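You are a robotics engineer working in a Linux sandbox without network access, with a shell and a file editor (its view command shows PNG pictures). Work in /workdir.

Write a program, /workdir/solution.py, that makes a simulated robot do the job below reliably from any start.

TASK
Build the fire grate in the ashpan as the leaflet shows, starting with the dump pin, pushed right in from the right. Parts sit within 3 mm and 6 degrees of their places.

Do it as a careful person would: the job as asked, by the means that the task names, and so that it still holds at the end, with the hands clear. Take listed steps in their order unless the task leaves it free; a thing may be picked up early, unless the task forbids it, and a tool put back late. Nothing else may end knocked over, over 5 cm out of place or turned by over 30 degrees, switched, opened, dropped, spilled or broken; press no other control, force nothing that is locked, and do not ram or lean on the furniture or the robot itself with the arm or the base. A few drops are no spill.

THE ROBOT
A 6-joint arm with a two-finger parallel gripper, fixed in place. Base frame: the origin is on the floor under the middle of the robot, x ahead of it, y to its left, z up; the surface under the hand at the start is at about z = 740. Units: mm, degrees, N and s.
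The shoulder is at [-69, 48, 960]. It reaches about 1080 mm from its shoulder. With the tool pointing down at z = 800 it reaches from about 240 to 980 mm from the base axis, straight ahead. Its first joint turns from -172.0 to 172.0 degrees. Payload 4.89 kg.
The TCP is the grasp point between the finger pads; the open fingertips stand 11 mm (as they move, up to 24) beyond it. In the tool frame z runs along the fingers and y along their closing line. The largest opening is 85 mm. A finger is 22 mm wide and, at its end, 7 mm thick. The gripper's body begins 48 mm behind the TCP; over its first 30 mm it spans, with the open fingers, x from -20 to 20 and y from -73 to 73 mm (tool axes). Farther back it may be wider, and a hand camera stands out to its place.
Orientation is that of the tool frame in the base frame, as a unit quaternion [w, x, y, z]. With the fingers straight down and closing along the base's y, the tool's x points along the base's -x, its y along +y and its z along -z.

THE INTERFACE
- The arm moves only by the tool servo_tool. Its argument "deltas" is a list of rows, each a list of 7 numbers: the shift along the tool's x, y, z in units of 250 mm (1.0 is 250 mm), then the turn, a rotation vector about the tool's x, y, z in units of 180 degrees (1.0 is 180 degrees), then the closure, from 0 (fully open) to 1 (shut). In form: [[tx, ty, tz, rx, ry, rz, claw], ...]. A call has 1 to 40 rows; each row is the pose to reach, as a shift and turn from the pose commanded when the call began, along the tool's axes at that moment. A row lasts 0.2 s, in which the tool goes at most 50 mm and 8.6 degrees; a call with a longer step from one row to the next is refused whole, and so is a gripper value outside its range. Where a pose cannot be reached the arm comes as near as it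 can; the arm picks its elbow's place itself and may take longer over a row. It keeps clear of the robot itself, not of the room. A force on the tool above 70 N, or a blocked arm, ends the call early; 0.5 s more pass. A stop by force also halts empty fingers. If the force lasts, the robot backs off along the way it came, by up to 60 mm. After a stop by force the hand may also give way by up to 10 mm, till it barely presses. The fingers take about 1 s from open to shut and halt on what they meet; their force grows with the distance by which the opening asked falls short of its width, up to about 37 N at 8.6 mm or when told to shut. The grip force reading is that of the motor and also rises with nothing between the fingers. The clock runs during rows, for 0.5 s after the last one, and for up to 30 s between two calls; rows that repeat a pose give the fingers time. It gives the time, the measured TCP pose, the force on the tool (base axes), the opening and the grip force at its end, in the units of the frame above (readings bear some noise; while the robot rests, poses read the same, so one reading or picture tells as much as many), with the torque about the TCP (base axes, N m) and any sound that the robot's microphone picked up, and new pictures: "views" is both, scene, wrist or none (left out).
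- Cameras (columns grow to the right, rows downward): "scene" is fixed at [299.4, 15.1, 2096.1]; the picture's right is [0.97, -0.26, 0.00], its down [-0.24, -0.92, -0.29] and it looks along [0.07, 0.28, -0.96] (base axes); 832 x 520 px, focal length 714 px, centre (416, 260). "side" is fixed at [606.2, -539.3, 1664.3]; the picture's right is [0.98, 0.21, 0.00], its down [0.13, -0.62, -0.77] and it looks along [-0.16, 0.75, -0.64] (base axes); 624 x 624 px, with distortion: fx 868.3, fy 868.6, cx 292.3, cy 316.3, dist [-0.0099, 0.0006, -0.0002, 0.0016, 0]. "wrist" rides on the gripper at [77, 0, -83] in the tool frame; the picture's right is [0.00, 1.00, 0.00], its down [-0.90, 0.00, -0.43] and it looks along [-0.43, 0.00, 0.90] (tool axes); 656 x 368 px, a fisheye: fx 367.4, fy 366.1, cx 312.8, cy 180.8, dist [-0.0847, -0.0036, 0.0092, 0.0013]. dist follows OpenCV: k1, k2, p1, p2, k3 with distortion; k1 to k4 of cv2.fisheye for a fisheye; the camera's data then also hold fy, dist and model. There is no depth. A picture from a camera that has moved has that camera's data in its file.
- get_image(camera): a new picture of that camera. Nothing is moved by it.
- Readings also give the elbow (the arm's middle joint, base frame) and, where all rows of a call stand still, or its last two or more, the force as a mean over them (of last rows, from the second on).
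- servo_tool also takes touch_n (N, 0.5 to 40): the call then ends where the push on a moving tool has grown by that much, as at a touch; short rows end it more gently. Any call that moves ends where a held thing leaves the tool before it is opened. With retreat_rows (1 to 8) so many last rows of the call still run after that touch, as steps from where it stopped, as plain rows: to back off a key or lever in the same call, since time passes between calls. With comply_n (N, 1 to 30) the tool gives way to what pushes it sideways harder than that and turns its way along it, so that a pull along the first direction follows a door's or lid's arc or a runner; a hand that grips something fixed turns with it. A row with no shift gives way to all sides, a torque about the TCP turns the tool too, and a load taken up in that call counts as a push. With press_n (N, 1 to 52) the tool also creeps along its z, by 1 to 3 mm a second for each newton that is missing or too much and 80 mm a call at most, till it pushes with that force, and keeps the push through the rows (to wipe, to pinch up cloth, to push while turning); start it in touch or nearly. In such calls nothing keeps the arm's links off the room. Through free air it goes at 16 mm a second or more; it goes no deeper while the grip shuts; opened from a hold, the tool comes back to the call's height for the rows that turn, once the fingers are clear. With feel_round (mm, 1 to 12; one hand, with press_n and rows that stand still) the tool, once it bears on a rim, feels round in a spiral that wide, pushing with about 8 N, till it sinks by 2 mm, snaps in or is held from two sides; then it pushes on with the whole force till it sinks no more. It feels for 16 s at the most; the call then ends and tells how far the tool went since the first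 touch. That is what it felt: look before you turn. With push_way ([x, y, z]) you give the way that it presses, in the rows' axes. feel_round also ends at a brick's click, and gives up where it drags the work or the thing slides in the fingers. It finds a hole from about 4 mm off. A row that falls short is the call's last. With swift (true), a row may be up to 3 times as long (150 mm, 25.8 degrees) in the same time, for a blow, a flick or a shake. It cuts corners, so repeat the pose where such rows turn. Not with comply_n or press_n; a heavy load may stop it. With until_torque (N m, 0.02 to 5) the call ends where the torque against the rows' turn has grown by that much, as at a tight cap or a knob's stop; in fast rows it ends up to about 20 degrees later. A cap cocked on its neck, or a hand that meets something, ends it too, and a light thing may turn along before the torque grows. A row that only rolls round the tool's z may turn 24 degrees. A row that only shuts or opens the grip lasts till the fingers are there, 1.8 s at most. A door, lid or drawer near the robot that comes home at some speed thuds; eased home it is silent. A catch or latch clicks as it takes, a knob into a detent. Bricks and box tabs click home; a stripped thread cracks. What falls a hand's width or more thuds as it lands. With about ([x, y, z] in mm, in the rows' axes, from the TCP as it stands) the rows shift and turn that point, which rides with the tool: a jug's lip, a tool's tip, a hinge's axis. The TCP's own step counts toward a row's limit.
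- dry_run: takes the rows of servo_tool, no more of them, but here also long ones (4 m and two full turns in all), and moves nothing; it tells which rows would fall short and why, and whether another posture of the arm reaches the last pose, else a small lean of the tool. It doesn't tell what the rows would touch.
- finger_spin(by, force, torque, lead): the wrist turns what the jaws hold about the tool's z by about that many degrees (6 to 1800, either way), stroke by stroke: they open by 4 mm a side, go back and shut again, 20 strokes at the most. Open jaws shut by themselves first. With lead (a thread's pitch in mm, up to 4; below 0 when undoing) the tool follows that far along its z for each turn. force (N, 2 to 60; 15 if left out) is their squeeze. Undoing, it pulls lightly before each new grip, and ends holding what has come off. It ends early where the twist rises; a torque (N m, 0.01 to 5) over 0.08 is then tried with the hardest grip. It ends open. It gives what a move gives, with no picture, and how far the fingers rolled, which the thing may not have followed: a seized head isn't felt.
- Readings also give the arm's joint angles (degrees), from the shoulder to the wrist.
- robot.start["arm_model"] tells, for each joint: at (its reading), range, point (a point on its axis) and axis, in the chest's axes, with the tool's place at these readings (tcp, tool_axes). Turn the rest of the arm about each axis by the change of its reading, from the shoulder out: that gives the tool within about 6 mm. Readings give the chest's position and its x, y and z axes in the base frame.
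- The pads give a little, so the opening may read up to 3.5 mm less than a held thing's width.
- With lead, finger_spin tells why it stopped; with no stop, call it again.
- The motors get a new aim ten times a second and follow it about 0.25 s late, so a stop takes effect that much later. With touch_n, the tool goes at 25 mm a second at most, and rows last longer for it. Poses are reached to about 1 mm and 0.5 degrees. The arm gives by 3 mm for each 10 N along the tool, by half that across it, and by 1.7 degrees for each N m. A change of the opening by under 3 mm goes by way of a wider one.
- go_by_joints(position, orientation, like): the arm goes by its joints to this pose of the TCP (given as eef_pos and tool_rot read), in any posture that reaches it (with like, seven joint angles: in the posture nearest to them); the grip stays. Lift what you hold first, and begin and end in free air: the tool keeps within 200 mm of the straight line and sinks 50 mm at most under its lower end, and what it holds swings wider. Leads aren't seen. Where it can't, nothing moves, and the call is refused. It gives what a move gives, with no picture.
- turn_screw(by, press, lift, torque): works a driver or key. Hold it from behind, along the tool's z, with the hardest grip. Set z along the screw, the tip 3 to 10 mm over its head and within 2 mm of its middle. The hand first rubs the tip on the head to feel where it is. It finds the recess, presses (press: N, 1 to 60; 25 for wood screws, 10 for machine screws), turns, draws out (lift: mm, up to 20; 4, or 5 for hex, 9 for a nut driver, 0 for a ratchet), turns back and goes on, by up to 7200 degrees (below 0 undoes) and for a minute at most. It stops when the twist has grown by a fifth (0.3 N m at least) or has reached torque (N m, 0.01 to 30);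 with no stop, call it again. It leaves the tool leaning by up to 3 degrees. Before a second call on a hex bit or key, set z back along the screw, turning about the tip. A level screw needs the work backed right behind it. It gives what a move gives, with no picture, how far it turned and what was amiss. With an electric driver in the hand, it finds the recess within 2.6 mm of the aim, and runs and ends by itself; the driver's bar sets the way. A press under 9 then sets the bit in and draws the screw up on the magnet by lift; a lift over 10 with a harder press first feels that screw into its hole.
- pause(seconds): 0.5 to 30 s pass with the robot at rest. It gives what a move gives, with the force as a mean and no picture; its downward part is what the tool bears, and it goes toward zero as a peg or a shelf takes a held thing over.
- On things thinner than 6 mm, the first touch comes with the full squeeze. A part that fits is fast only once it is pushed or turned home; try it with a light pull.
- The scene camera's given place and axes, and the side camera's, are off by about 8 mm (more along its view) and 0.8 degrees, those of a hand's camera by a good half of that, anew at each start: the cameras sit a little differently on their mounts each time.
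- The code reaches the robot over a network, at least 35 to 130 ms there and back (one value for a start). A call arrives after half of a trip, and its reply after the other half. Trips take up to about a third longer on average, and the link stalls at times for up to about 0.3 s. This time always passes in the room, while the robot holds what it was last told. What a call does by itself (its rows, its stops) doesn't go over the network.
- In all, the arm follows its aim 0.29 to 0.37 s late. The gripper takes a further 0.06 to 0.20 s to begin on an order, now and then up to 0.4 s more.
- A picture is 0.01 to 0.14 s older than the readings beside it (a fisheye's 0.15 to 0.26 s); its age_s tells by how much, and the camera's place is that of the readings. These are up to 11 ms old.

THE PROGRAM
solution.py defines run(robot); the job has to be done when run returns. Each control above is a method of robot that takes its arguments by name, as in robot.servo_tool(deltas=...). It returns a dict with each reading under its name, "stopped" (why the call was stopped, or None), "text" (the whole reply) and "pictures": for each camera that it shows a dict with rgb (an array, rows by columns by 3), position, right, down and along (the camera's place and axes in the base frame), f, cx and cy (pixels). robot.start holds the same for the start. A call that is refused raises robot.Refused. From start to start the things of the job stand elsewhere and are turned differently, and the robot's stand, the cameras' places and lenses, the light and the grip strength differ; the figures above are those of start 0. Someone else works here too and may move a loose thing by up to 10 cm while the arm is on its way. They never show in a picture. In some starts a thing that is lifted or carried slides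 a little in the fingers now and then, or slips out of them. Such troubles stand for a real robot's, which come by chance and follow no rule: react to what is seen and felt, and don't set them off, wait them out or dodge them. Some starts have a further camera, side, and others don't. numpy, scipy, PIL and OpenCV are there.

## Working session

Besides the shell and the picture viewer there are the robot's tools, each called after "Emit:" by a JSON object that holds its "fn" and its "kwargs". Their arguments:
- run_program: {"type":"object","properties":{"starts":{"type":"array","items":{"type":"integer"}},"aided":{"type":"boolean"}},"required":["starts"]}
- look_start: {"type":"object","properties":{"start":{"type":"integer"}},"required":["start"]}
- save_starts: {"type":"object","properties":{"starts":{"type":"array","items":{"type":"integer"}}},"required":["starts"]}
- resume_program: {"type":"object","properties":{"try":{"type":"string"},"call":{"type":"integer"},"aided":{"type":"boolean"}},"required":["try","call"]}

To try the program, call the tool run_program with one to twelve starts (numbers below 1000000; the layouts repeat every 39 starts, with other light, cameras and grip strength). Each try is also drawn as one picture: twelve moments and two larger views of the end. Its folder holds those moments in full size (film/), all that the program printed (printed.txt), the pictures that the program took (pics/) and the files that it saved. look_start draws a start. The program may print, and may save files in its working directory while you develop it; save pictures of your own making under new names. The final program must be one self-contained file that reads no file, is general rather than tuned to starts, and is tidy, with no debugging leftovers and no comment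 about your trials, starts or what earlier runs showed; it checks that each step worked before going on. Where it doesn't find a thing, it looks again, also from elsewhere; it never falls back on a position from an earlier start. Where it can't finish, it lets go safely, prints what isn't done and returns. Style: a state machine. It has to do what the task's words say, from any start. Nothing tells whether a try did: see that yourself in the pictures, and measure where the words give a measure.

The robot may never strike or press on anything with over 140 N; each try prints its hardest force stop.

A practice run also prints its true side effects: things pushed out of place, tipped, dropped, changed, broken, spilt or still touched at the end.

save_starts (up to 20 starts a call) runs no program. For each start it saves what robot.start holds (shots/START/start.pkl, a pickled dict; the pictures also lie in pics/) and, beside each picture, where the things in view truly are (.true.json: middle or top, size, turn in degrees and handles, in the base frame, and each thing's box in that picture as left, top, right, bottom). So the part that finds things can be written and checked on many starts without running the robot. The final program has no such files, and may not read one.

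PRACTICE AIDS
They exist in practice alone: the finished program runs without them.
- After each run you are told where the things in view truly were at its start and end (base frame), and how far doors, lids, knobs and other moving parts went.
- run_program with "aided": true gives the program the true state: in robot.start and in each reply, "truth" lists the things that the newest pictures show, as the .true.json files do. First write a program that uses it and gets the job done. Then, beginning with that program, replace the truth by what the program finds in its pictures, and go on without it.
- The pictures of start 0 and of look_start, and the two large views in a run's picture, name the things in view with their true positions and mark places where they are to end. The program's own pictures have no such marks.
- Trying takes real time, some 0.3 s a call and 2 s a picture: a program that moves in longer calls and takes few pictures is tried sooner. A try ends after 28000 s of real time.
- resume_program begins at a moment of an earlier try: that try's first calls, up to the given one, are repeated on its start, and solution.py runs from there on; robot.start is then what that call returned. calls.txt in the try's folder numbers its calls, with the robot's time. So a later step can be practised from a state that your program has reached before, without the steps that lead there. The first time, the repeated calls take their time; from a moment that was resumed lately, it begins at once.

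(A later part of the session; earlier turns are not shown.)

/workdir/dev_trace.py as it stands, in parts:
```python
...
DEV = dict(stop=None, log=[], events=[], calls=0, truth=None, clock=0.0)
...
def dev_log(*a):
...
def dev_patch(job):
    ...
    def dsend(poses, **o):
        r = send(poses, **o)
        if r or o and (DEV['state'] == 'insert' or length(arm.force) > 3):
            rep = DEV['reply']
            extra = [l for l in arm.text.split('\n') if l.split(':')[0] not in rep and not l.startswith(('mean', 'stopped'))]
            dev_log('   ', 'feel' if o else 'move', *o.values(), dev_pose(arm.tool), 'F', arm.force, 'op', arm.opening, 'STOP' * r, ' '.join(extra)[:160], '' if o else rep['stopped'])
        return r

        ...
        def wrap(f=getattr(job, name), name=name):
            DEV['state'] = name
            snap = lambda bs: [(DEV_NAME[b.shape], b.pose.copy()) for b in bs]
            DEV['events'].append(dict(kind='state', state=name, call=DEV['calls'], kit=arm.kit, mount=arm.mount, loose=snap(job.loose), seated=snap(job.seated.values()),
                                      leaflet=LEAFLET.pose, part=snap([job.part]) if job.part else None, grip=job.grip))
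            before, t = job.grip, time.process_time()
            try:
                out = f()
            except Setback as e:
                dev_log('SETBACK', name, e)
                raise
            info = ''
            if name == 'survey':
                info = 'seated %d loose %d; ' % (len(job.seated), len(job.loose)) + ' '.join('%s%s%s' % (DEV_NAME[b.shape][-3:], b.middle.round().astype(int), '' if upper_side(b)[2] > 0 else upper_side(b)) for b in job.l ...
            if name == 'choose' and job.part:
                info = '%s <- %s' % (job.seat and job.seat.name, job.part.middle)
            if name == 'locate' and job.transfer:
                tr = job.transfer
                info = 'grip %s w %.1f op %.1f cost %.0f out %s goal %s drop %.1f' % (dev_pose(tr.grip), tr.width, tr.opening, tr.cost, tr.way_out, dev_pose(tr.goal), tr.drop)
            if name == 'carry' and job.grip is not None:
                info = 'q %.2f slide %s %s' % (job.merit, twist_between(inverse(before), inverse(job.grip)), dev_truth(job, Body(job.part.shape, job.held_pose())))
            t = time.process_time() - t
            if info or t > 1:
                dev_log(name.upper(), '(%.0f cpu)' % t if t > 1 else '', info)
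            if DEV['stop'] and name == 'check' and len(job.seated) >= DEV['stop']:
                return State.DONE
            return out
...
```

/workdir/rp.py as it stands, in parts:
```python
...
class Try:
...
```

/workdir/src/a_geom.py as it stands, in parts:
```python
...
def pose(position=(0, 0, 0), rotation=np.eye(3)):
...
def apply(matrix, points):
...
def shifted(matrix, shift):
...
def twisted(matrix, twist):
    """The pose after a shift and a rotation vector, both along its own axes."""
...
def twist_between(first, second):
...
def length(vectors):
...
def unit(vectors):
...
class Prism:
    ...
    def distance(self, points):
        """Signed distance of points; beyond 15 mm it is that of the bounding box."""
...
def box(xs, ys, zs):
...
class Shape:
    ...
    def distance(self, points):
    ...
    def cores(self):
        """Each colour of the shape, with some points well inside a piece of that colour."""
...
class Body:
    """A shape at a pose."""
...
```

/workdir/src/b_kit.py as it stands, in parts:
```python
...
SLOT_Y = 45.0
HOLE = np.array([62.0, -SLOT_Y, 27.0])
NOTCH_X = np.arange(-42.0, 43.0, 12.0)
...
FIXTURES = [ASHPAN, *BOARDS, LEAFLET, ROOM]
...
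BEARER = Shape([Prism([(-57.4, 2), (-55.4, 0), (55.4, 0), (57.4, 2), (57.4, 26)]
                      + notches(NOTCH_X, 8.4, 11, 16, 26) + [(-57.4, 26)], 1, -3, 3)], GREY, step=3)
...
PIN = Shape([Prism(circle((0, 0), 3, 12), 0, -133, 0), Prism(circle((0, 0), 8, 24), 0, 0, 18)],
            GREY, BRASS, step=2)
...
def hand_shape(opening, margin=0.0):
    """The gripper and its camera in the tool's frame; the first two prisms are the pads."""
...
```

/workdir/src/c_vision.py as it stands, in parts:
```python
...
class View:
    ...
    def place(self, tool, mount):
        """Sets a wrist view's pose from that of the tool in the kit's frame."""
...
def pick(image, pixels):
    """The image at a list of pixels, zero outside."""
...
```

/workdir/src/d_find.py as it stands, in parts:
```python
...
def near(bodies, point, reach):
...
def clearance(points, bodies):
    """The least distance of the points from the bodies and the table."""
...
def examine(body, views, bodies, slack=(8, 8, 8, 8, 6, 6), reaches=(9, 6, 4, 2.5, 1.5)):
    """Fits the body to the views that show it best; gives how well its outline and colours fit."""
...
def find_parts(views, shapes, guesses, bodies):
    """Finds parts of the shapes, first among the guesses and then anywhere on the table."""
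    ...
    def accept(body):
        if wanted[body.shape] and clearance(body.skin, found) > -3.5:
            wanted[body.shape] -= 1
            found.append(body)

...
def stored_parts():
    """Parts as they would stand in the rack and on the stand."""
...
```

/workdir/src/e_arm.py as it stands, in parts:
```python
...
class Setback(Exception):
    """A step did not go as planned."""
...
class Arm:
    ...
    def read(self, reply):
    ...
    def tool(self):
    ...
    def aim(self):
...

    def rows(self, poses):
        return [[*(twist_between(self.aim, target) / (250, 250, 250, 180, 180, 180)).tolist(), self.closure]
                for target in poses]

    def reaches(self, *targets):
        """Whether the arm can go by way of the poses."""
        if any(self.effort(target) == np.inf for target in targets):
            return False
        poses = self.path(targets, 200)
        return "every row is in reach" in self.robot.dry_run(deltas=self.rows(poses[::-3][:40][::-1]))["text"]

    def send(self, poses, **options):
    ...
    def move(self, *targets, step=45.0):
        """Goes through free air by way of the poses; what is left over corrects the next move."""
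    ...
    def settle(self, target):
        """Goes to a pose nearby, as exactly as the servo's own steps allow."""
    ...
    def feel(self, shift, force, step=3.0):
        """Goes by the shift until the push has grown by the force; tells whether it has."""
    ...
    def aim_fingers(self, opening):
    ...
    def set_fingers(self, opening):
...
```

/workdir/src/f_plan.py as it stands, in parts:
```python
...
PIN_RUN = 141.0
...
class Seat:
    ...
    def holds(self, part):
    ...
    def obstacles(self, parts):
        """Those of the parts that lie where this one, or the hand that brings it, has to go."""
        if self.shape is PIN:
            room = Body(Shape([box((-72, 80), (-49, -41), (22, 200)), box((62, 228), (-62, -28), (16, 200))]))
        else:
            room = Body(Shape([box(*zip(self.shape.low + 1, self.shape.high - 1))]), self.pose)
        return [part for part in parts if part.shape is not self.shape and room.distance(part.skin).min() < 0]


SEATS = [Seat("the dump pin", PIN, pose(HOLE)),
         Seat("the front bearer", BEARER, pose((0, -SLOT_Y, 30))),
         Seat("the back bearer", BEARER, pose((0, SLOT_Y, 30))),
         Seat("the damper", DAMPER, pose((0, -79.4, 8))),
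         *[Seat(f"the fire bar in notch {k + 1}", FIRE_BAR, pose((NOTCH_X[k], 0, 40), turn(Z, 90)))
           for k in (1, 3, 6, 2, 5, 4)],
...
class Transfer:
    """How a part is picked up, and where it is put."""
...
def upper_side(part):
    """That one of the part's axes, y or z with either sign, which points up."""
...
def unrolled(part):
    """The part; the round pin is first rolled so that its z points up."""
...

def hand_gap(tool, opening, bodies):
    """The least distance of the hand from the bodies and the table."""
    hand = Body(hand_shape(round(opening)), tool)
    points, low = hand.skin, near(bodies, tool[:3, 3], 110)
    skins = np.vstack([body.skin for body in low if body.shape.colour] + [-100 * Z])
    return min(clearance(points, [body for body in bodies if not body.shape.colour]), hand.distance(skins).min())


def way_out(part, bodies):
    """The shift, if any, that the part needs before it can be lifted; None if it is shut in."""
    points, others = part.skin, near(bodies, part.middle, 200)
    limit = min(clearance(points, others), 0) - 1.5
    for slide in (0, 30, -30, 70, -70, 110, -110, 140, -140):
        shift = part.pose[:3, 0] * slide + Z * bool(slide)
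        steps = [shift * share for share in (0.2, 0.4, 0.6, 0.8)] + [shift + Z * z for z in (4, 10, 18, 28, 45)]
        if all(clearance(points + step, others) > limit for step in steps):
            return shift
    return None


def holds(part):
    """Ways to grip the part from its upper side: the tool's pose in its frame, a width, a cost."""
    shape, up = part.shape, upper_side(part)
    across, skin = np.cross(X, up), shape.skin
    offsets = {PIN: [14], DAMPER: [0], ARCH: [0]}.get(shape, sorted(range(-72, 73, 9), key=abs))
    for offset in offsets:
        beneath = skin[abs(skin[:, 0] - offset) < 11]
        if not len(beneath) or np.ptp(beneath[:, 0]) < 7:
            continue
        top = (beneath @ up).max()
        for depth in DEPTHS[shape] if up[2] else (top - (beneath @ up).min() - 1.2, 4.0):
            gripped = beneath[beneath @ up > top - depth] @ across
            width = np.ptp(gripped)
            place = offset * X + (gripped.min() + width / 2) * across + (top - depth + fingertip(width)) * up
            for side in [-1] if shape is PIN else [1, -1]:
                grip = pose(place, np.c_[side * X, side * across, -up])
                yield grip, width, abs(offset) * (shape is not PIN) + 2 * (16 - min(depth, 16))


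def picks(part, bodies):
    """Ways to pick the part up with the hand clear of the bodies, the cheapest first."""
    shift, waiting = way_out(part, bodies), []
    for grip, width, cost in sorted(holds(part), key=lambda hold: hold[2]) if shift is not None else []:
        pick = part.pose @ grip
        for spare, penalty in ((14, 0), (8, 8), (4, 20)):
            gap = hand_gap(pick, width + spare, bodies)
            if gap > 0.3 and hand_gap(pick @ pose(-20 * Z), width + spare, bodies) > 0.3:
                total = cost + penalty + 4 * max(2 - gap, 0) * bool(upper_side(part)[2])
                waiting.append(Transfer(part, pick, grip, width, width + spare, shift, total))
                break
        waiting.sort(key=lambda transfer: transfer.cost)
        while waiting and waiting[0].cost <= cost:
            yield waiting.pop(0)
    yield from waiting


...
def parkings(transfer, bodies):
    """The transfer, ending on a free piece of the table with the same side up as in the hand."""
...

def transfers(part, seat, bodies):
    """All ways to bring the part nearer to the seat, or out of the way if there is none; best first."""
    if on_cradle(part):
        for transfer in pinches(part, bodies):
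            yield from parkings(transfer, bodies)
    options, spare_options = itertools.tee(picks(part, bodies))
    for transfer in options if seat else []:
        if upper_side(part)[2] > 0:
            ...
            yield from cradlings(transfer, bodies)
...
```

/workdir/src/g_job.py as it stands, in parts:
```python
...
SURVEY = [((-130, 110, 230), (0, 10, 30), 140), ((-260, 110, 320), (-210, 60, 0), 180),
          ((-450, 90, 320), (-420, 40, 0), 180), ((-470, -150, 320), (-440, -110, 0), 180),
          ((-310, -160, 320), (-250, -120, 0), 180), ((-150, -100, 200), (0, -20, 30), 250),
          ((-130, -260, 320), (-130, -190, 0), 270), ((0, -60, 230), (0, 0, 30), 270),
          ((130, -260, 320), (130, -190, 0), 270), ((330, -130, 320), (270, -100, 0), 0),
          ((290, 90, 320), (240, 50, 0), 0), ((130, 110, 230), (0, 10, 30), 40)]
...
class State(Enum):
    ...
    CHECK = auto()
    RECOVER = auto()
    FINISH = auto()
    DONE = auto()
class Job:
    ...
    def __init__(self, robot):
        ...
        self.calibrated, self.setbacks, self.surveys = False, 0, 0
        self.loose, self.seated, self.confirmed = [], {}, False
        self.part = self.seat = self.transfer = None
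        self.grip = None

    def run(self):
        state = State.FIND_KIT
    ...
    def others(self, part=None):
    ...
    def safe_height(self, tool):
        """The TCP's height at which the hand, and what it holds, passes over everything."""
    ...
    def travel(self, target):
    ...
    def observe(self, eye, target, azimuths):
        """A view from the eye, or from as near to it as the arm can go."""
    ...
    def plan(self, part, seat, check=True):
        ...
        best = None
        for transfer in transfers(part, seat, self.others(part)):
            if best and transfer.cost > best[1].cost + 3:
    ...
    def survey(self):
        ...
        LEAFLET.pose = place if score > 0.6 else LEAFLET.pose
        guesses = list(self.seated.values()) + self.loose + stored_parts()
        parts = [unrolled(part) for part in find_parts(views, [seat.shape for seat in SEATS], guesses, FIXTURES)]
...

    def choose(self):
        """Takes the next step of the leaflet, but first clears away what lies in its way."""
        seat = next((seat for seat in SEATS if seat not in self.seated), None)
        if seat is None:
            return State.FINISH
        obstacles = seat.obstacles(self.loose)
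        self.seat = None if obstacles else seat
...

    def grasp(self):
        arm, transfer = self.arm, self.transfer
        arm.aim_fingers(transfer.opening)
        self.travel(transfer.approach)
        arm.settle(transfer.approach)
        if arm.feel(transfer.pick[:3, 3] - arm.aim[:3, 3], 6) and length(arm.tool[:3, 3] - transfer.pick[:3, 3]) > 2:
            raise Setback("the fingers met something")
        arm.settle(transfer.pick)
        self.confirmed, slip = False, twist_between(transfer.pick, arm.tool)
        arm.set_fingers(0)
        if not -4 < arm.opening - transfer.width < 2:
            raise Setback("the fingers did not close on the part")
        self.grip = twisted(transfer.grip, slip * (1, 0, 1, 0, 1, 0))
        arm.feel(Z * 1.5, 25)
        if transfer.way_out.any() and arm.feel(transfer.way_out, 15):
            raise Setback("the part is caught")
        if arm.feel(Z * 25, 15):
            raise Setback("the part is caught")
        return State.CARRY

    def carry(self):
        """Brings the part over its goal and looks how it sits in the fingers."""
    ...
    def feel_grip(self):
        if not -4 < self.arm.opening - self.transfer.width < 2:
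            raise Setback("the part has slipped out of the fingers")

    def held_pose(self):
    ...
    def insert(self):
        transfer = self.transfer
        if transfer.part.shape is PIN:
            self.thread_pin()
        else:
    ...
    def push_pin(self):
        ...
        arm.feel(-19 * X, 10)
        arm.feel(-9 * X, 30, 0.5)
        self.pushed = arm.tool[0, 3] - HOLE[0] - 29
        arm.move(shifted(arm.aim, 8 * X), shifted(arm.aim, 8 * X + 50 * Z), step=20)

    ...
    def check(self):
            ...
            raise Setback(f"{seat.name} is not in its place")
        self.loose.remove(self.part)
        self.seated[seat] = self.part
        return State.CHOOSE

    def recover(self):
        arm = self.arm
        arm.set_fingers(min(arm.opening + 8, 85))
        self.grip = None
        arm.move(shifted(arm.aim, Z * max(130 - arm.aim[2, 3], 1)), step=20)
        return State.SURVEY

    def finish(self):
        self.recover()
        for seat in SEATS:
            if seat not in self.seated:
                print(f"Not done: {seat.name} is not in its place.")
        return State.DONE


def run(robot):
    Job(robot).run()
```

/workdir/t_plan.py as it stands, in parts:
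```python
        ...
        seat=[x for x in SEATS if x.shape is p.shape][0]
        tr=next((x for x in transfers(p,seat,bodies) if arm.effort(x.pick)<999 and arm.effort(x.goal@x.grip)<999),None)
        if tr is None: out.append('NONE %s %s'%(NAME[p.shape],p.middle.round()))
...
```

Emit:
{"fn": "run_program", "kwargs": {"starts": [1], "aided": true}}

```text
start 1: the program ran to its end; ended at 629 s after 425 calls; force stops 0; side effects: none; picture: runs/011_start1/film.png
truly, at the start (base frame, mm): tall side bar middle [665.0, 80.0, 768.0], turned -90.0 degrees; grey fire bar middle [621.0, 216.0, 754.0], turned -92.0 degrees; grey fire bar middle [577.0, 188.0, 754.0], turned 92.0 degrees; grey fire bar middle [649.0, -117.0, 754.0], turned 89.0 degrees; grey fire bar middle [553.0, -85.0, 754.0], turned 82.0 degrees; grey fire bar middle [496.0, -316.0, 754.0], turned -132.0 degrees; grey fire bar middle [503.0, -186.0, 754.0], turned -42.0 degrees; tall side bar middle [665.0, -10.0, 768.0], turned -90.0 degrees; toothed bearer middle [730.0, -385.0, 759.0], turned -90.0 degrees; toothed bearer middle [775.0, -385.0, 759.0], turned -90.0 degrees; red damper middle [815.0, -385.0, 779.0], turned -90.0 degrees; dump pin middle [656.0, -460.0, 746.0], turned 100.0 degrees; steel fire arch middle [769.0, 181.0, 760.0], turned -84.0 degrees
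truly, at the end (base frame, mm): tall side bar middle [665.0, 80.0, 768.0], turned -90.0 degrees; grey fire bar middle [700.0, -219.0, 794.0], turned -90.0 degrees; grey fire bar middle [699.0, -182.0, 794.0], turned 90.0 degrees; grey fire bar middle [649.0, -117.0, 754.0], turned 89.0 degrees; grey fire bar middle [701.0, -169.0, 794.0], turned 90.0 degrees; grey fire bar middle [700.0, -194.0, 794.0], turned -90.0 degrees; grey fire bar middle [699.0, -231.0, 794.0], turned -90.0 degrees; tall side bar middle [665.0, -10.0, 768.0], turned -90.0 degrees; toothed bearer middle [655.0, -200.0, 783.0], turned -90.0 degrees; toothed bearer middle [745.0, -200.0, 783.0], turned -90.0 degrees; red damper middle [615.0, -199.0, 781.0], turned -90.0 degrees; dump pin middle [655.0, -207.0, 767.0], turned -90.0 degrees; steel fire arch middle [769.0, 181.0, 760.0], turned -84.0 degrees; fire grate leaflet middle [953.0, -132.0, 873.0], turned -88.0 degrees
GRASP: the fingers met something
LOCATE: the part is no longer where it was
Not done: the front bearer is not in its place.
Not done: the back bearer is not in its place.
Not done: the fire bar in notch 5 is not in its place.
Not done: the left side bar is not in its place.
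Not done: the right side bar is not in its place.
Not done: the fire arch is not in its place.
seated 7 setbacks 2 clock 628.6
```

```bash
cd /workdir; grep -v "CHOOSE" runs/011_start1/trace.txt | cut -c1-215 | awk '!/dry/ || n++<3' | awk 'NR<9 || NR>17'
```

```text
1 0s FIND_KIT (1 cpu) 
40 38s SURVEY (9 cpu) seated 0 loose 13; bar[-280 -35 29] bar[-190 -35 29] per[185 115 39] rer[185 75 18] rer[185 30 20] rch[-381 69 20] bar[-115 -147 14] bar[116 -204 14] bar[-388 -123 15] bar[-416 -79 14] bar[-83 
46 51s inspect dump pin q 0.88 [204.5 -53.9 7.8][0 -2 -170] moved [0.7 0 -0.7 0 0.1 -0.1] T-est [-0.7 0 0.6] yaw 0 tilt 2
47 51s dry 10 would fall short: row 10 (row 10: joint 6 at its end (1 is at the shoulder); short by 21.0 mm and 134.0 degrees; another posture of the arm reaches the last pose)
51 51s LOCATE grip [14 0 18.1][-180 0 -180] w 16.0 op 30.0 cost 104 out [0 0 0] goal [242.5 -237.5 8][0 0 180] drop 0.0
65 76s CARRY q 0.80 slide [-0.7 0 0 0 0 0] T-est [-1.8 0.1 0.4] yaw -0 tilt 0
69 82s feel 6 [227.8 -237.6 25.8][180 0 0] F [0.2 0.2 0.8] op 15.5 STOP 
77 90s inspect dump pin q 0.88 [242.9 -237.4 8.4][0 -2 180] moved [-0.4 -0.1 0.4 0 -2.3 0] T-est [-2.1 0.1 -0.1] yaw -0 tilt 2
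112 151s dry 10 would fall short: row 8, 9, 10 (row 8: joint 6 at its end (1 is at the shoulder); short by 1.0 mm and 68.0 degrees; another posture of the arm reaches the last pose)
114 151s LOCATE grip [0 0 31][-180 0 -180] w 6.0 op 20.0 cost 0 out [0 0 0] goal [0 -45 30][0 0 0] drop 0.0
124 170s CARRY q 0.70 slide [-0.7 0 0 0 0 0] T-est [0.6 -0.3 -0.8] yaw -0 tilt 1
126 175s feel 12 [0.1 -45.4 61.7][180 1 -180] F [1.3 2.2 0.3] op 5.9 
134 183s inspect toothed bearer q 0.62 [0.1 -45.8 29.5][0 0 0] moved [0.1 -0.8 -0.5 -0.5 0.1 0] T-est [0.2 0.7 0.5] yaw -0 tilt 0
140 189s inspect toothed bearer q 0.63 [185.4 74.8 5.6][0 0 0] moved [0 -0.6 0.1 -0.8 0.4 0] T-est [0.1 0.1 0.4] yaw -0 tilt 0
143 189s LOCATE (2 cpu) grip [0 0 43][-180 0 -180] w 6.0 op 20.0 cost 24 out [0 0 0] goal [0 45 30][0 0 0] drop 0.0
152 208s CARRY q 0.62 slide [-0.8 0 0 0 0 0] T-est [0.8 -0.5 1.6] yaw -0 tilt 0
156 215s feel 12 [-0.3 44.7 72.5][180 0 -180] F [0 1 -0.3] op 6.1 
164 223s inspect toothed bearer q 0.56 [0.3 45 31.1][0 -1 0] moved [0.3 0 1.1 -0.3 -0.8 0.3] T-est [-0.6 0 -1.1] yaw -0 tilt 0
170 228s inspect red damper q 0.72 [184.9 120.3 5.7][5 0 0] moved [-0.5 0.1 -0.6 5.3 0.6 -0.1] T-est [0.5 -0.1 1] yaw -0 tilt 5
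172 228s LOCATE grip [0 -5.5 75.6][-180 0 -180] w 14.0 op 28.0 cost 3 out [0 0 0] goal [0 -79.4 8][0 0 0] drop 0.0
185 251s CARRY q 0.54 slide [0.8 0 0 0 0 0] T-est [-0.6 -0.3 0.5] yaw -0 tilt 1
188 258s feel 12 [-0.7 -85.4 83.9][-180 0 -180] F [-0.2 -0.3 3.7] op 14.0 
196 266s inspect red damper q 0.70 [-0.2 -79.9 7.3][0 0 1] moved [-0.2 -0.5 -0.7 0.4 0.1 0.8] T-est [-0.6 0.7 0.8] yaw -1 tilt 0
202 276s inspect grey fire bar q 0.92 [-114.8 -146.6 -0.4][0 0 82] moved [0.3 0.1 -0.3 0.6 0 0] T-est [0 -0.3 0.4] yaw -0 tilt 0
204 276s LOCATE grip [0 0 36][-180 0 -180] w 7.0 op 21.0 cost 0 out [0 0 0] goal [-30 0 40][0 0 90] drop 0.0
216 297s CARRY q 0.81 slide [-0.8 0 0 0 0 0] T-est [0.1 0 0.1] yaw 0 tilt 0
219 302s feel 12 [-30 1 76.1][180 0 -90] F [0.4 -0.7 -2.9] op 7.1 
228 314s inspect grey fire bar q 0.89 [-30.4 0.6 39.9][0 0 90] moved [0.6 0.4 -0.1 0.2 0 0] T-est [-0.2 0.5 0.1] yaw -0 tilt 0
234 325s inspect grey fire bar q 0.96 [116.2 -204 0][0 0 48] moved [0.2 0.1 0.2 0.7 0 -0.1] T-est [0 0 0] yaw -0 tilt 0
235 325s LOCATE grip [0 0 36][-180 0 -180] w 7.0 op 21.0 cost 0 out [0 0 0] goal [-6 0 40][0 0 90] drop 0.0
249 348s CARRY q 0.76 slide [-0.5 0 0 0 0 0] T-est [-0.5 0 -0.3] yaw -0 tilt 0
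251 352s feel 12 [-6.3 0.2 75.5][180 0 -90] F [0.8 0.4 -0.4] op 6.9 
260 364s inspect grey fire bar q 0.94 [-6.6 -0.3 39.2][0 0 90] moved [-0.3 0.6 -0.8 0.1 -0.1 0] T-est [0.1 0.4 0.8] yaw -0 tilt 0
266 372s inspect grey fire bar q 0.81 [-14.2 -197 0][0 0 138] moved [-0.1 0.3 0.3 0.3 0.5 0] T-est [0.5 0.1 0] yaw 0 tilt 0
267 372s LOCATE grip [0 0 36][180 0 0] w 7.0 op 21.0 cost 0 out [0 0 0] goal [30 0 40][0 0 90] drop 0.0
282 397s CARRY q 0.78 slide [0.2 0 0 0 0 0] T-est [0.1 -0.3 0.3] yaw -0 tilt 0
285 402s feel 12 [30.3 -1 76.5][180 0 90] F [3.6 0.3 0.5] op 6.7 
293 410s inspect grey fire bar q 0.95 [30.3 -0.8 39.5][0 0 90] moved [-0.8 -0.3 -0.5 0.3 -0.1 0] T-est [0.1 -0.2 0.5] yaw -0 tilt 0
300 424s inspect grey fire bar q 0.84 [-388 -122.8 0.5][0 0 92] moved [0.5 0 -0.3 -0.2 -0.6 -0.1] T-est [0.2 0.3 -0.5] yaw -0 tilt 0
301 424s LOCATE (1 cpu) grip [0 0 45][-180 0 -180] w 7.0 op 21.0 cost 18 out [0 0 0] goal [-18 0 40][0 0 90] drop 7.5
317 452s CARRY q 0.98 slide [-0.2 0 0 0 0 0] T-est [0.4 0.9 -1] yaw -0 tilt 1
321 459s feel 12 [-18.1 -1 89.8][180 0 -90] F [-3.3 0 -0.6] op 6.8 
330 471s inspect grey fire bar q 0.92 [-17.8 -0.6 39.5][0 0 90] moved [-0.6 -0.2 -0.5 0.1 -0.1 0.2] T-est [0.3 -0.3 0.5] yaw -0 tilt 0
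337 487s inspect grey fire bar q 0.95 [-415.8 -78.3 -1][0 0 88] moved [1 -0.2 -1.2 -0.6 -0.6 -0.1] T-est [0 -0.2 1] yaw -0 tilt 0
338 487s LOCATE (1 cpu) grip [0 0 45][-180 0 -180] w 7.0 op 21.0 cost 18 out [0 0 0] goal [18 0 40][0 0 90] drop 7.5
348 510s CARRY q 0.82 slide [-0.3 0 0 0 0 0] T-est [-0.7 -0.1 1.5] yaw -0 tilt 1
354 518s feel 12 [19.2 -0.1 91.5][-180 0 -90] F [-0.5 -1 -0.6] op 6.9 
363 530s inspect grey fire bar q 0.94 [19.3 -0.1 39.5][0 0 90] moved [-0.1 -1.3 -0.5 0.5 0 0.1] T-est [0.1 0.1 0.5] yaw -0 tilt 0
369 537s inspect grey fire bar q 0.89 [-83.3 -50.7 -0.1][0 0 89] moved [0.2 0.4 -0.1 0.3 0.2 0] T-est [0.7 -0.2 0.1] yaw 0 tilt 0
370 537s LOCATE (2 cpu) grip [-9 0 45][180 0 0] w 7.0 op 15.0 cost 40 out [0 0 0] goal [6 0 40][0 0 90] drop 7.5
373 547s feel 6 [-83.5 -59.8 48.1][-180 0 89] F [-1.1 -0.1 -0.6] op 14.9 STOP 
373 547s SETBACK grasp the fingers met something
416 589s SURVEY (16 cpu) seated 7 loose 6; bar[-280 -35 29] bar[-190 -35 28] rch[-381 69 20] bar[-83 -51 13] rer[-82 -40 13][0 0 -1] rer[-80 -43 14][0 0 -1]
423 626s inspect toothed bearer q 0.42 [-81.5 -50.3 29.2][173 0 89] moved [-7.4 1.3 -1.7 2 0.1 -0.5] T-est [80.2 5.3 26.7] yaw -89 tilt 0
423 626s SETBACK locate the part is no longer where it was
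```

```bash
cd /workdir; grep -v "CHOOSE" runs/011_start1/trace.txt | cut -c1-215 | sed -n 9,19p; grep -h -m2 "stopped in row" runs/00[3-6]*/printed.txt | cut -c1-500 | head -3
```

```text
78 90s LOCATE grip [14 0 18.1][-180 0 -180] w 16.0 op 30.0 cost 4 out [0 0 0] goal [62 -45 27][0 0 0] drop 0.0
88 112s CARRY q 0.84 slide [1.5 0 0 0 0 0] T-est [0 0.4 -0.4] yaw 0 tilt 1
91 118s feel 6 [190.5 -44.6 45.7][180 0 -180] F [-0.1 0.3 -0.8] op 15.5 
92 126s feel 10 [77.8 -45.2 46.4][-180 0 180] F [-0.9 0.5 0.5] op 15.5 
96 133s feel 10 [92.9 -44.7 44][-180 1 180] F [0.8 0.3 0.4] op 0.1 STOP 
97 138s feel 30 [92.4 -44.8 44.3][-180 2 180] F [25 -0.5 -0.6] op 0.1 
104 145s inspect dump pin q 0.80 [62.6 -45.3 27.5][0 0 0] moved [0.6 -0.3 0.5 0 0 -0.2] T-est [1.3 0.2 -0.5] yaw 0 tilt 0
108 148s dry 9 would fall short: row 9 (row 9: joint 6 at its end (1 is at the shoulder); short by 2.0 mm and 32.0 degrees; another posture of the arm reaches the last pose)
111 151s inspect toothed bearer q 0.61 [185.6 30 6.5][0 -1 0] moved [0.3 -0.4 -0.1 0.1 -0.8 0.4] T-est [0.1 -0.2 -0.5] yaw -0 tilt 0
112 151s dry 10 would fall short: row 8, 9, 10 (row 8: joint 6 at its end (1 is at the shoulder); short by 1.0 mm and 68.0 degrees; another posture of the arm reaches the last pose)
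113 151s dry 17 would fall short: row 8, 9, 10, 11 (row 8: joint 6 at its end (1 is at the shoulder); short by 1.0 mm and 68.0 degrees; another posture of the arm reaches the last pose)
STOP stopped in row 13: the force on the tool changed by as much as was asked; the commanded pose now lies on the row's line, as far along as the tool got
stopped in row 13: the force on the tool changed by as much as was asked; the commanded pose now lies on the row's line, as far along as the tool got
```

```bash
cd /workdir
python3 - <<'E'
p='/workdir/src/e_arm.py';s=open(p).read()
old=s[s.index("    def rows(self"):s.index("    def reaches(")]
new='''    def rows(self, poses):
        """The poses as rows; a turn beyond 180 degrees keeps its direction."""
        twists = [np.zeros(6)]
        for target in poses:
            twist = twist_between(self.aim, target)
            if length(twist[3:] - twists[-1][3:]) > 180:
                twist[3:] -= 360 * unit(twist[3:])
            twists.append(twist)
        return [[*(twist / (250, 250, 250, 180, 180, 180)).tolist(), self.closure] for twist in twists[1:]]

'''
s=s.replace(old,new);open(p,'w').write(s)

p='/workdir/src/b_kit.py';s=open(p).read()
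s=s.replace("HOLE = np.array([62.0,","HOLE = np.array([63.3,");open(p,'w').write(s)

p='/workdir/src/d_find.py';s=open(p).read()
s=s.replace('''        if wanted[body.shape] and clearance(body.skin, found) > -3.5:''','''        core = apply(body.pose, body.shape.cores[body.shape.colour])
        if wanted[body.shape] and all(np.mean(other.distance(core) < 0) < 0.15 for other in bodies + found):''')
open(p,'w').write(s)

p='/workdir/src/f_plan.py';s=open(p).read()
old=s[s.index("def hand_gap("):s.index("def way_out(")]
new='''def hand_gap(tool, opening, bodies):
    """The least distance of the hand from the bodies; none if it would touch the table."""
    hand = Body(hand_shape(round(opening)), tool)
    points = hand.skin
    gaps = [hand.distance(body.skin).min() if body.shape.colour else body.distance(points).min()
            for body in bodies if not body.shape.colour or near([body], tool[:3, 3], 110)]
    return min(gaps + [np.inf]) if points[:, 2].min() > 0.5 else 0.0


'''
s=s.replace(old,new)
s=s.replace('''                yield grip, width, abs(offset) * (shape is not PIN) + 2 * (16 - min(depth, 16))''','''                askew = 0 if shape is PIN else 0.35 * abs(offset) + 4 * (side * offset < -9)
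                yield grip, width, askew + 2 * (16 - min(depth, 16))''')
s=s.replace('''        for spare, penalty in ((14, 0), (8, 8), (4, 20)):
            gap = hand_gap(pick, width + spare, bodies)
            if gap > 0.3 and hand_gap(pick @ pose(-20 * Z), width + spare, bodies) > 0.3:
                total = cost + penalty + 4 * max(2 - gap, 0) * bool(upper_side(part)[2])
                waiting.append(Transfer(part, pick, grip, width, width + spare, shift, total))
                break
''','''        again = 40 * sum(length(pick[:3, 3] - place) < 10 for place in missed)
        for spare, penalty in ((14, 0), (8, 8), (4, 25)):
            gap = min(hand_gap(pick @ pose(-back * Z), width + spare, bodies) for back in (0, 20))
            if gap > 0.3:
                total = cost + again + penalty + 10 * max(2.5 - gap, 0)
                waiting.append(Transfer(part, pick, grip, width, width + spare, shift, total))
            if gap > 2.5:
                break
''')
s=s.replace('''def picks(part, bodies):
    """Ways to pick the part up with the hand clear of the bodies, the cheapest first."""''','''def picks(part, bodies, missed):
    """Ways to pick the part up, the cheapest first; places where a grip has missed cost more."""''')
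s=s.replace("def transfers(part, seat, bodies):","def transfers(part, seat, bodies, missed):").replace("tee(picks(part, bodies))","tee(picks(part, bodies, missed))")
s=s.replace("box((62, 228), (-62, -28), (16, 200))","box((62, 230), (-62, -28), (16, 200))")
open(p,'w').write(s)

p='/workdir/src/g_job.py';s=open(p).read()
s=s.replace("        arm.feel(-9 * X, 30, 0.5)\n","")
s=s.replace("transfers(part, seat, self.others(part))","transfers(part, seat, self.others(part), self.missed)")
s=s.replace("        self.loose, self.seated, self.confirmed = [], {}, False\n","        self.loose, self.seated, self.missed = [], {}, []\n")
old=s[s.index("        guesses = list(self.seated.values())"):s.index("    def choose(self)")]
new='''        empty = [seat for seat in SEATS if seat not in self.seated]
        guesses = [Body(seat.shape, seat.pose) for seat in empty if seat in self.tried] + self.loose + stored_parts()
        parts = find_parts(views, [seat.shape for seat in empty], guesses, FIXTURES + list(self.seated.values()))
        self.loose = [unrolled(part) for part in parts]
        for seat, part in itertools.product(empty, parts):
            if seat.holds(part):
                self.settle_in(seat, part)
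        return State.CHOOSE

    def settle_in(self, seat, part):
        self.loose.remove(part)
        self.seated[seat] = Body(seat.shape, seat.pose)

'''
s=s.replace(old,new)
s=s.replace("self.loose, self.seated, self.missed = [], {}, []","self.loose, self.seated, self.missed, self.tried = [], {}, [], set()")
s=s.replace('''        if seat is None:
            return State.FINISH
''','''        if seat is None:
            return State.VERIFY
''').replace("    RECOVER = auto()\n","    VERIFY = auto()\n    RECOVER = auto()\n")
old=s[s.index("    def grasp(self)"):s.index("    def carry(self)")]
new='''    def grasp(self):
        arm, transfer = self.arm, self.transfer
        self.missed.append(transfer.pick[:3, 3])
        arm.aim_fingers(transfer.opening)
        self.travel(transfer.approach)
        arm.settle(transfer.approach)
        if arm.feel(transfer.pick[:3, 3] - arm.aim[:3, 3], 6) and length(arm.tool[:3, 3] - transfer.pick[:3, 3]) > 2:
            raise Setback("the fingers met something")
        arm.settle(transfer.pick)
        error = twist_between(transfer.pick, arm.tool)
        arm.set_fingers(0)
        self.feel_grip()
        for shift in (transfer.way_out, 25 * Z):
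            if shift.any() and arm.feel(shift, 15):
                raise Setback("the part is caught, or has slipped")
        self.grip = twisted(transfer.grip, error * (1, 0, 1, 0, 1, 0))
        self.missed.pop()
        return State.CARRY

'''
s=s.replace(old,new)
s=s.replace('raise Setback("the part has slipped out of the fingers")','raise Setback("the fingers do not hold the part")')
s=s.replace('''        transfer = self.transfer
        if transfer.part.shape is PIN:''','''        transfer = self.transfer
        self.tried.add(transfer.seat)
        if transfer.part.shape is PIN:''')
s=s.replace('''        self.loose.remove(self.part)
        self.seated[seat] = self.part
        return State.CHOOSE
''','''        self.settle_in(seat, self.part)
        return State.CHOOSE

    def verify(self):
        """Looks over the finished grate once more; the bars show that the bearers are in place."""
        views = []
        for eye, target, azimuth in SURVEY:
            views += self.observe(eye, target, [azimuth]) if target[2] else []
        self.merits = []
        for seat, part in list(self.seated.items()):
            seen = Body(part.shape, part.pose)
            merit = examine(seen, views, self.others(part), (2,) * 6, (4, 2.5, 1.5))
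            self.merits.append(merit)
            if part.shape is not BEARER and (merit < 0.3 or not seat.holds(unrolled(seen))):
                del self.seated[seat]
        if len(self.seated) < len(SEATS):
            raise Setback("a part has left its place")
        return State.FINISH
''')
old=s[s.index("    def recover(self)"):s.index("def run(robot)")]
new='''    def recover(self):
        """Backs away; a part still in the fingers is put down on the table. Then it looks anew."""
        arm = self.arm
        if self.grip is not None and arm.opening > self.transfer.width - 4 and not self.parking:
            self.parking, held = True, Body(self.part.shape, self.held_pose())
            arm.feel(X * max(HOLE[0] + PIN_RUN - held.pose[0, 3], 0) if held.shape is PIN else 30 * Z, 20)
            for self.transfer in parkings(replace(self.transfer, seat=None), self.others(self.part)):
                if arm.reaches(self.transfer.goal @ self.grip):
                    return State.CARRY
        self.withdraw()
        return State.SURVEY

    def withdraw(self):
        arm = self.arm
        arm.set_fingers(min(arm.opening + 8, 85))
        self.grip, self.parking = None, False
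        arm.move(arm.aim @ pose(-30 * Z), step=15)
        arm.move(shifted(arm.aim, Z * max(self.safe_height(arm.aim) - arm.aim[2, 3], 10)))

    def finish(self):
        self.withdraw()
        for seat in SEATS:
            if seat not in self.seated:
                print(f"Not done: {seat.name} is not in its place.")
        return State.DONE


'''
s=s.replace(old,new)
s=s.replace("        self.grip = None\n\n    def run","        self.grip, self.parking = None, False\n\n    def run")
s=s.replace("        self.grip = None\n        arm.move(arm.aim @ pose(-30 * Z), step=15)","        self.grip, self.parking = None, False\n        arm.move(arm.aim @ pose(-30 * Z), step=15)")
s=s.replace("        self.pushed = arm.tool[0, 3] - HOLE[0] - 29\n","")
open(p,'w').write(s)
p='/workdir/dev_trace.py';s=open(p).read()
s=s.replace("            if name == 'choose' and job.part:\n                info = '%s <- %s' % (job.seat and job.seat.name, job.part.middle)\n","            if name == 'verify':\n                info = np.round(job.merits, 2).tolist()\n")
s=s.replace("if r or o and (DEV['state'] == 'insert' or length(arm.force) > 3):","if r or o and length(arm.force) > 5:")
s=s.replace("                dev_log('SETBACK', name, e)\n","                dev_log('SETBACK', name, e, np.round(job.merits, 2).tolist() if name == 'verify' else '')\n")
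s=s.replace("if DEV['stop'] and name == 'check'","if DEV['stop'] and name == 'check'")
open(p,'w').write(s)
E
sed -i 's/transfers(p,seat,bodies)/transfers(p,seat,bodies,[])/' t_plan.py
cat > v/opt.py <<'E'
SETBACKS=3
E
./build.sh dev_trace.py v/opt.py
```

```text
1650 solution.py
```

Emit:
{"fn": "run_program", "kwargs": {"starts": [0,1,22,35], "aided": true}}

```text
start 0: the program did not end by itself; ended at 24962 s after 19214 calls; force stops 0; side effects: none; picture: runs/012_start0/film.png
truly, at the start (base frame, mm): tall side bar middle [272.0, 598.0, 768.0], turned -45.0 degrees; grey fire bar middle [402.0, 677.0, 754.0], turned 16.0 degrees; grey fire bar middle [371.0, 391.0, 743.0], turned -23.0 degrees; grey fire bar middle [293.0, 576.0, 764.0], turned -45.0 degrees; grey fire bar middle [315.0, 555.0, 764.0], turned -45.0 degrees; grey fire bar middle [429.0, 202.0, 754.0], turned 168.0 degrees; grey fire bar middle [380.0, 270.0, 754.0], turned -22.0 degrees; tall side bar middle [336.0, 534.0, 768.0], turned -45.0 degrees; toothed bearer middle [647.0, 315.0, 759.0], turned -45.0 degrees; toothed bearer middle [679.0, 346.0, 759.0], turned -45.0 degrees; red damper middle [707.0, 374.0, 779.0], turned -45.0 degrees; dump pin middle [585.0, 249.0, 748.0], turned -10.0 degrees; steel fire arch middle [83.0, 602.0, 760.0], turned 86.0 degrees
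truly, at the end (base frame, mm): tall side bar middle [272.0, 598.0, 768.0], turned -45.0 degrees; grey fire bar middle [481.0, 437.0, 794.0], turned -45.0 degrees; grey fire bar middle [543.0, 233.0, 765.0], turned -134.0 degrees; grey fire bar middle [474.0, 446.0, 794.0], turned -45.0 degrees; grey fire bar middle [491.0, 428.0, 794.0], turned -45.0 degrees; grey fire bar middle [508.0, 410.0, 794.0], turned 135.0 degrees; grey fire bar middle [517.0, 402.0, 794.0], turned -45.0 degrees; tall side bar middle [336.0, 534.0, 768.0], turned -45.0 degrees; toothed bearer middle [464.0, 392.0, 783.0], turned -45.0 degrees; toothed bearer middle [527.0, 455.0, 783.0], turned -45.0 degrees; red damper middle [435.0, 364.0, 781.0], turned -45.0 degrees; dump pin middle [468.0, 388.0, 767.0], turned -45.0 degrees; steel fire arch middle [83.0, 602.0, 760.0], turned 86.0 degrees; brass hanger nut middle [682.0, 117.0, 745.0], turned -45.0 degrees; steel centre nut middle [739.0, 138.0, 746.0], turned -45.0 degrees; brass hanger nut middle [718.0, 81.0, 745.0], turned -45.0 degrees
GRASP: the fingers do not hold the part

start 1: the program ran to its end; ended at 876 s after 560 calls; force stops 0; side effects: none; picture: runs/012_start1/film.png
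truly, at the start (base frame, mm): tall side bar middle [665.0, 80.0, 768.0], turned -90.0 degrees; grey fire bar middle [621.0, 216.0, 754.0], turned -92.0 degrees; grey fire bar middle [577.0, 188.0, 754.0], turned 92.0 degrees; grey fire bar middle [649.0, -117.0, 754.0], turned 89.0 degrees; grey fire bar middle [553.0, -85.0, 754.0], turned 82.0 degrees; grey fire bar middle [496.0, -316.0, 754.0], turned -132.0 degrees; grey fire bar middle [503.0, -186.0, 754.0], turned -42.0 degrees; tall side bar middle [665.0, -10.0, 768.0], turned -90.0 degrees; toothed bearer middle [730.0, -385.0, 759.0], turned -90.0 degrees; toothed bearer middle [775.0, -385.0, 759.0], turned -90.0 degrees; red damper middle [815.0, -385.0, 779.0], turned -90.0 degrees; dump pin middle [656.0, -460.0, 746.0], turned 100.0 degrees; steel fire arch middle [769.0, 181.0, 760.0], turned -84.0 degrees
truly, at the end (base frame, mm): tall side bar middle [699.0, -157.0, 798.0], turned -90.0 degrees; grey fire bar middle [701.0, -219.0, 794.0], turned -90.0 degrees; grey fire bar middle [701.0, -181.0, 794.0], turned 90.0 degrees; grey fire bar middle [700.0, -206.0, 794.0], turned 90.0 degrees; grey fire bar middle [699.0, -169.0, 794.0], turned 90.0 degrees; grey fire bar middle [701.0, -194.0, 794.0], turned -90.0 degrees; grey fire bar middle [701.0, -231.0, 794.0], turned -90.0 degrees; tall side bar middle [701.0, -244.0, 798.0], turned -90.0 degrees; toothed bearer middle [655.0, -200.0, 783.0], turned -90.0 degrees; toothed bearer middle [745.0, -200.0, 783.0], turned -90.0 degrees; red damper middle [615.0, -199.0, 781.0], turned -90.0 degrees; dump pin middle [655.0, -206.0, 767.0], turned -90.0 degrees; steel fire arch middle [751.0, -199.0, 818.0], turned -90.0 degrees; fire grate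 leaflet middle [953.0, -132.0, 873.0], turned -88.0 degrees; brass hanger nut middle [615.0, -550.0, 745.0], turned -90.0 degrees; red spring buckle middle [790.0, -575.0, 765.0], turned -84.0 degrees
GRASP: the fingers do not hold the part
GRASP: the fingers do not hold the part
seated 13 setbacks 2 clock 876.4

start 22: the program ran to its end; ended at 646 s after 426 calls; force stops 0; side effects: none; picture: runs/012_start22/film.png
truly, at the start (base frame, mm): tall side bar middle [665.0, 180.0, 768.0], turned -90.0 degrees; grey fire bar middle [571.0, 228.0, 754.0], turned 178.0 degrees; grey fire bar middle [704.0, 319.0, 754.0], turned 135.0 degrees; grey fire bar middle [665.0, 150.0, 764.0], turned -90.0 degrees; grey fire bar middle [516.0, -11.0, 754.0], turned 12.0 degrees; grey fire bar middle [560.0, -111.0, 754.0], turned 5.0 degrees; grey fire bar middle [784.0, -89.0, 762.0], turned 0.0 degrees; tall side bar middle [665.0, 90.0, 768.0], turned -90.0 degrees; toothed bearer middle [730.0, -285.0, 759.0], turned -90.0 degrees; toothed bearer middle [775.0, -285.0, 759.0], turned -90.0 degrees; red damper middle [814.0, -285.0, 779.0], turned -90.0 degrees; dump pin middle [841.0, -385.0, 746.0], turned 170.0 degrees; steel fire arch middle [819.0, 187.0, 760.0], turned 81.0 degrees; brass hanger nut middle [615.0, -450.0, 745.0], turned -90.0 degrees; brass hanger nut middle [615.0, -500.0, 745.0], turned -90.0 degrees; brass axlebox cover middle [618.0, -555.0, 756.0], turned -90.0 degrees
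truly, at the end (base frame, mm): tall side bar middle [665.0, 180.0, 768.0], turned -90.0 degrees; grey fire bar middle [700.0, -131.0, 794.0], turned 90.0 degrees; grey fire bar middle [699.0, -119.0, 794.0], turned 90.0 degrees; grey fire bar middle [701.0, -69.0, 794.0], turned -90.0 degrees; grey fire bar middle [700.0, -94.0, 794.0], turned 90.0 degrees; grey fire bar middle [701.0, -82.0, 794.0], turned 90.0 degrees; grey fire bar middle [830.0, -121.0, 743.0], turned 5.0 degrees; tall side bar middle [665.0, 90.0, 768.0], turned -90.0 degrees; toothed bearer middle [655.0, -100.0, 783.0], turned -90.0 degrees; toothed bearer middle [745.0, -100.0, 783.0], turned -90.0 degrees; red damper middle [615.0, -101.0, 781.0], turned -90.0 degrees; dump pin middle [655.0, -107.0, 767.0], turned -90.0 degrees; steel fire arch middle [819.0, 187.0, 760.0], turned 81.0 degrees; fire grate leaflet middle [965.0, -104.0, 873.0], turned -91.0 degrees; red spring buckle middle [790.0, -475.0, 765.0], turned -84.0 degrees; red clamp block middle [725.0, -475.0, 744.0], turned -97.0 degrees
GRASP: the fingers do not hold the part
GRASP: the fingers do not hold the part
CARRY: the hand met something on its way
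Not done: the fire bar in notch 5 is not in its place.
Not done: the left side bar is not in its place.
Not done: the right side bar is not in its place.
Not done: the fire arch is not in its place.
seated 9 setbacks 3 clock 646.1

start 35: the program ran to its end; ended at 359 s after 277 calls; force stops 0; side effects: none; picture: runs/012_start35/film.png
truly, at the start (base frame, mm): tall side bar middle [343.0, 668.0, 768.0], turned -45.0 degrees; grey fire bar middle [387.0, 448.0, 754.0], turned -102.0 degrees; grey fire bar middle [271.0, 736.0, 757.0], turned 21.0 degrees; grey fire bar middle [513.0, 572.0, 754.0], turned 143.0 degrees; grey fire bar middle [246.0, 617.0, 754.0], turned 57.0 degrees; grey fire bar middle [630.0, 320.0, 754.0], turned 36.0 degrees; grey fire bar middle [549.0, 469.0, 765.0], turned 120.0 degrees; tall side bar middle [407.0, 605.0, 768.0], turned -45.0 degrees; toothed bearer middle [718.0, 385.0, 759.0], turned -45.0 degrees; toothed bearer middle [750.0, 417.0, 759.0], turned -45.0 degrees; red damper middle [777.0, 445.0, 779.0], turned -45.0 degrees; dump pin middle [699.0, 221.0, 746.0], turned -148.0 degrees; steel fire arch middle [436.0, 756.0, 760.0], turned -61.0 degrees; brass hanger nut middle [753.0, 187.0, 745.0], turned -45.0 degrees; brass hanger nut middle [788.0, 152.0, 745.0], turned -45.0 degrees; steel centre nut middle [810.0, 209.0, 746.0], turned -45.0 degrees
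truly, at the end (base frame, mm): tall side bar middle [343.0, 668.0, 768.0], turned -45.0 degrees; grey fire bar middle [387.0, 448.0, 754.0], turned -102.0 degrees; grey fire bar middle [271.0, 736.0, 757.0], turned 21.0 degrees; grey fire bar middle [513.0, 572.0, 754.0], turned 143.0 degrees; grey fire bar middle [246.0, 617.0, 754.0], turned 57.0 degrees; grey fire bar middle [630.0, 320.0, 754.0], turned 37.0 degrees; grey fire bar middle [440.0, 285.0, 754.0], turned 135.0 degrees; tall side bar middle [407.0, 605.0, 768.0], turned -45.0 degrees; toothed bearer middle [534.0, 464.0, 783.0], turned -45.0 degrees; toothed bearer middle [596.0, 527.0, 792.0], turned -45.0 degrees; red damper middle [777.0, 445.0, 779.0], turned -45.0 degrees; dump pin middle [539.0, 459.0, 767.0], turned -45.0 degrees; steel fire arch middle [436.0, 756.0, 760.0], turned -61.0 degrees; fire grate leaflet middle [781.0, 671.0, 873.0], turned -44.0 degrees; red spring buckle middle [894.0, 293.0, 765.0], turned -39.0 degrees
GRASP: the fingers do not hold the part
GRASP: the fingers do not hold the part
CHECK: the back bearer is not in its place
Not done: the back bearer is not in its place.
Not done: the damper is not in its place.
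Not done: the fire bar in notch 2 is not in its place.
Not done: the fire bar in notch 4 is not in its place.
Not done: the fire bar in notch 7 is not in its place.
Not done: the fire bar in notch 3 is not in its place.
Not done: the fire bar in notch 6 is not in its place.
Not done: the fire bar in notch 5 is not in its place.
Not done: the left side bar is not in its place.
Not done: the right side bar is not in its place.
Not done: the fire arch is not in its place.
seated 2 setbacks 3 clock 359.2
```

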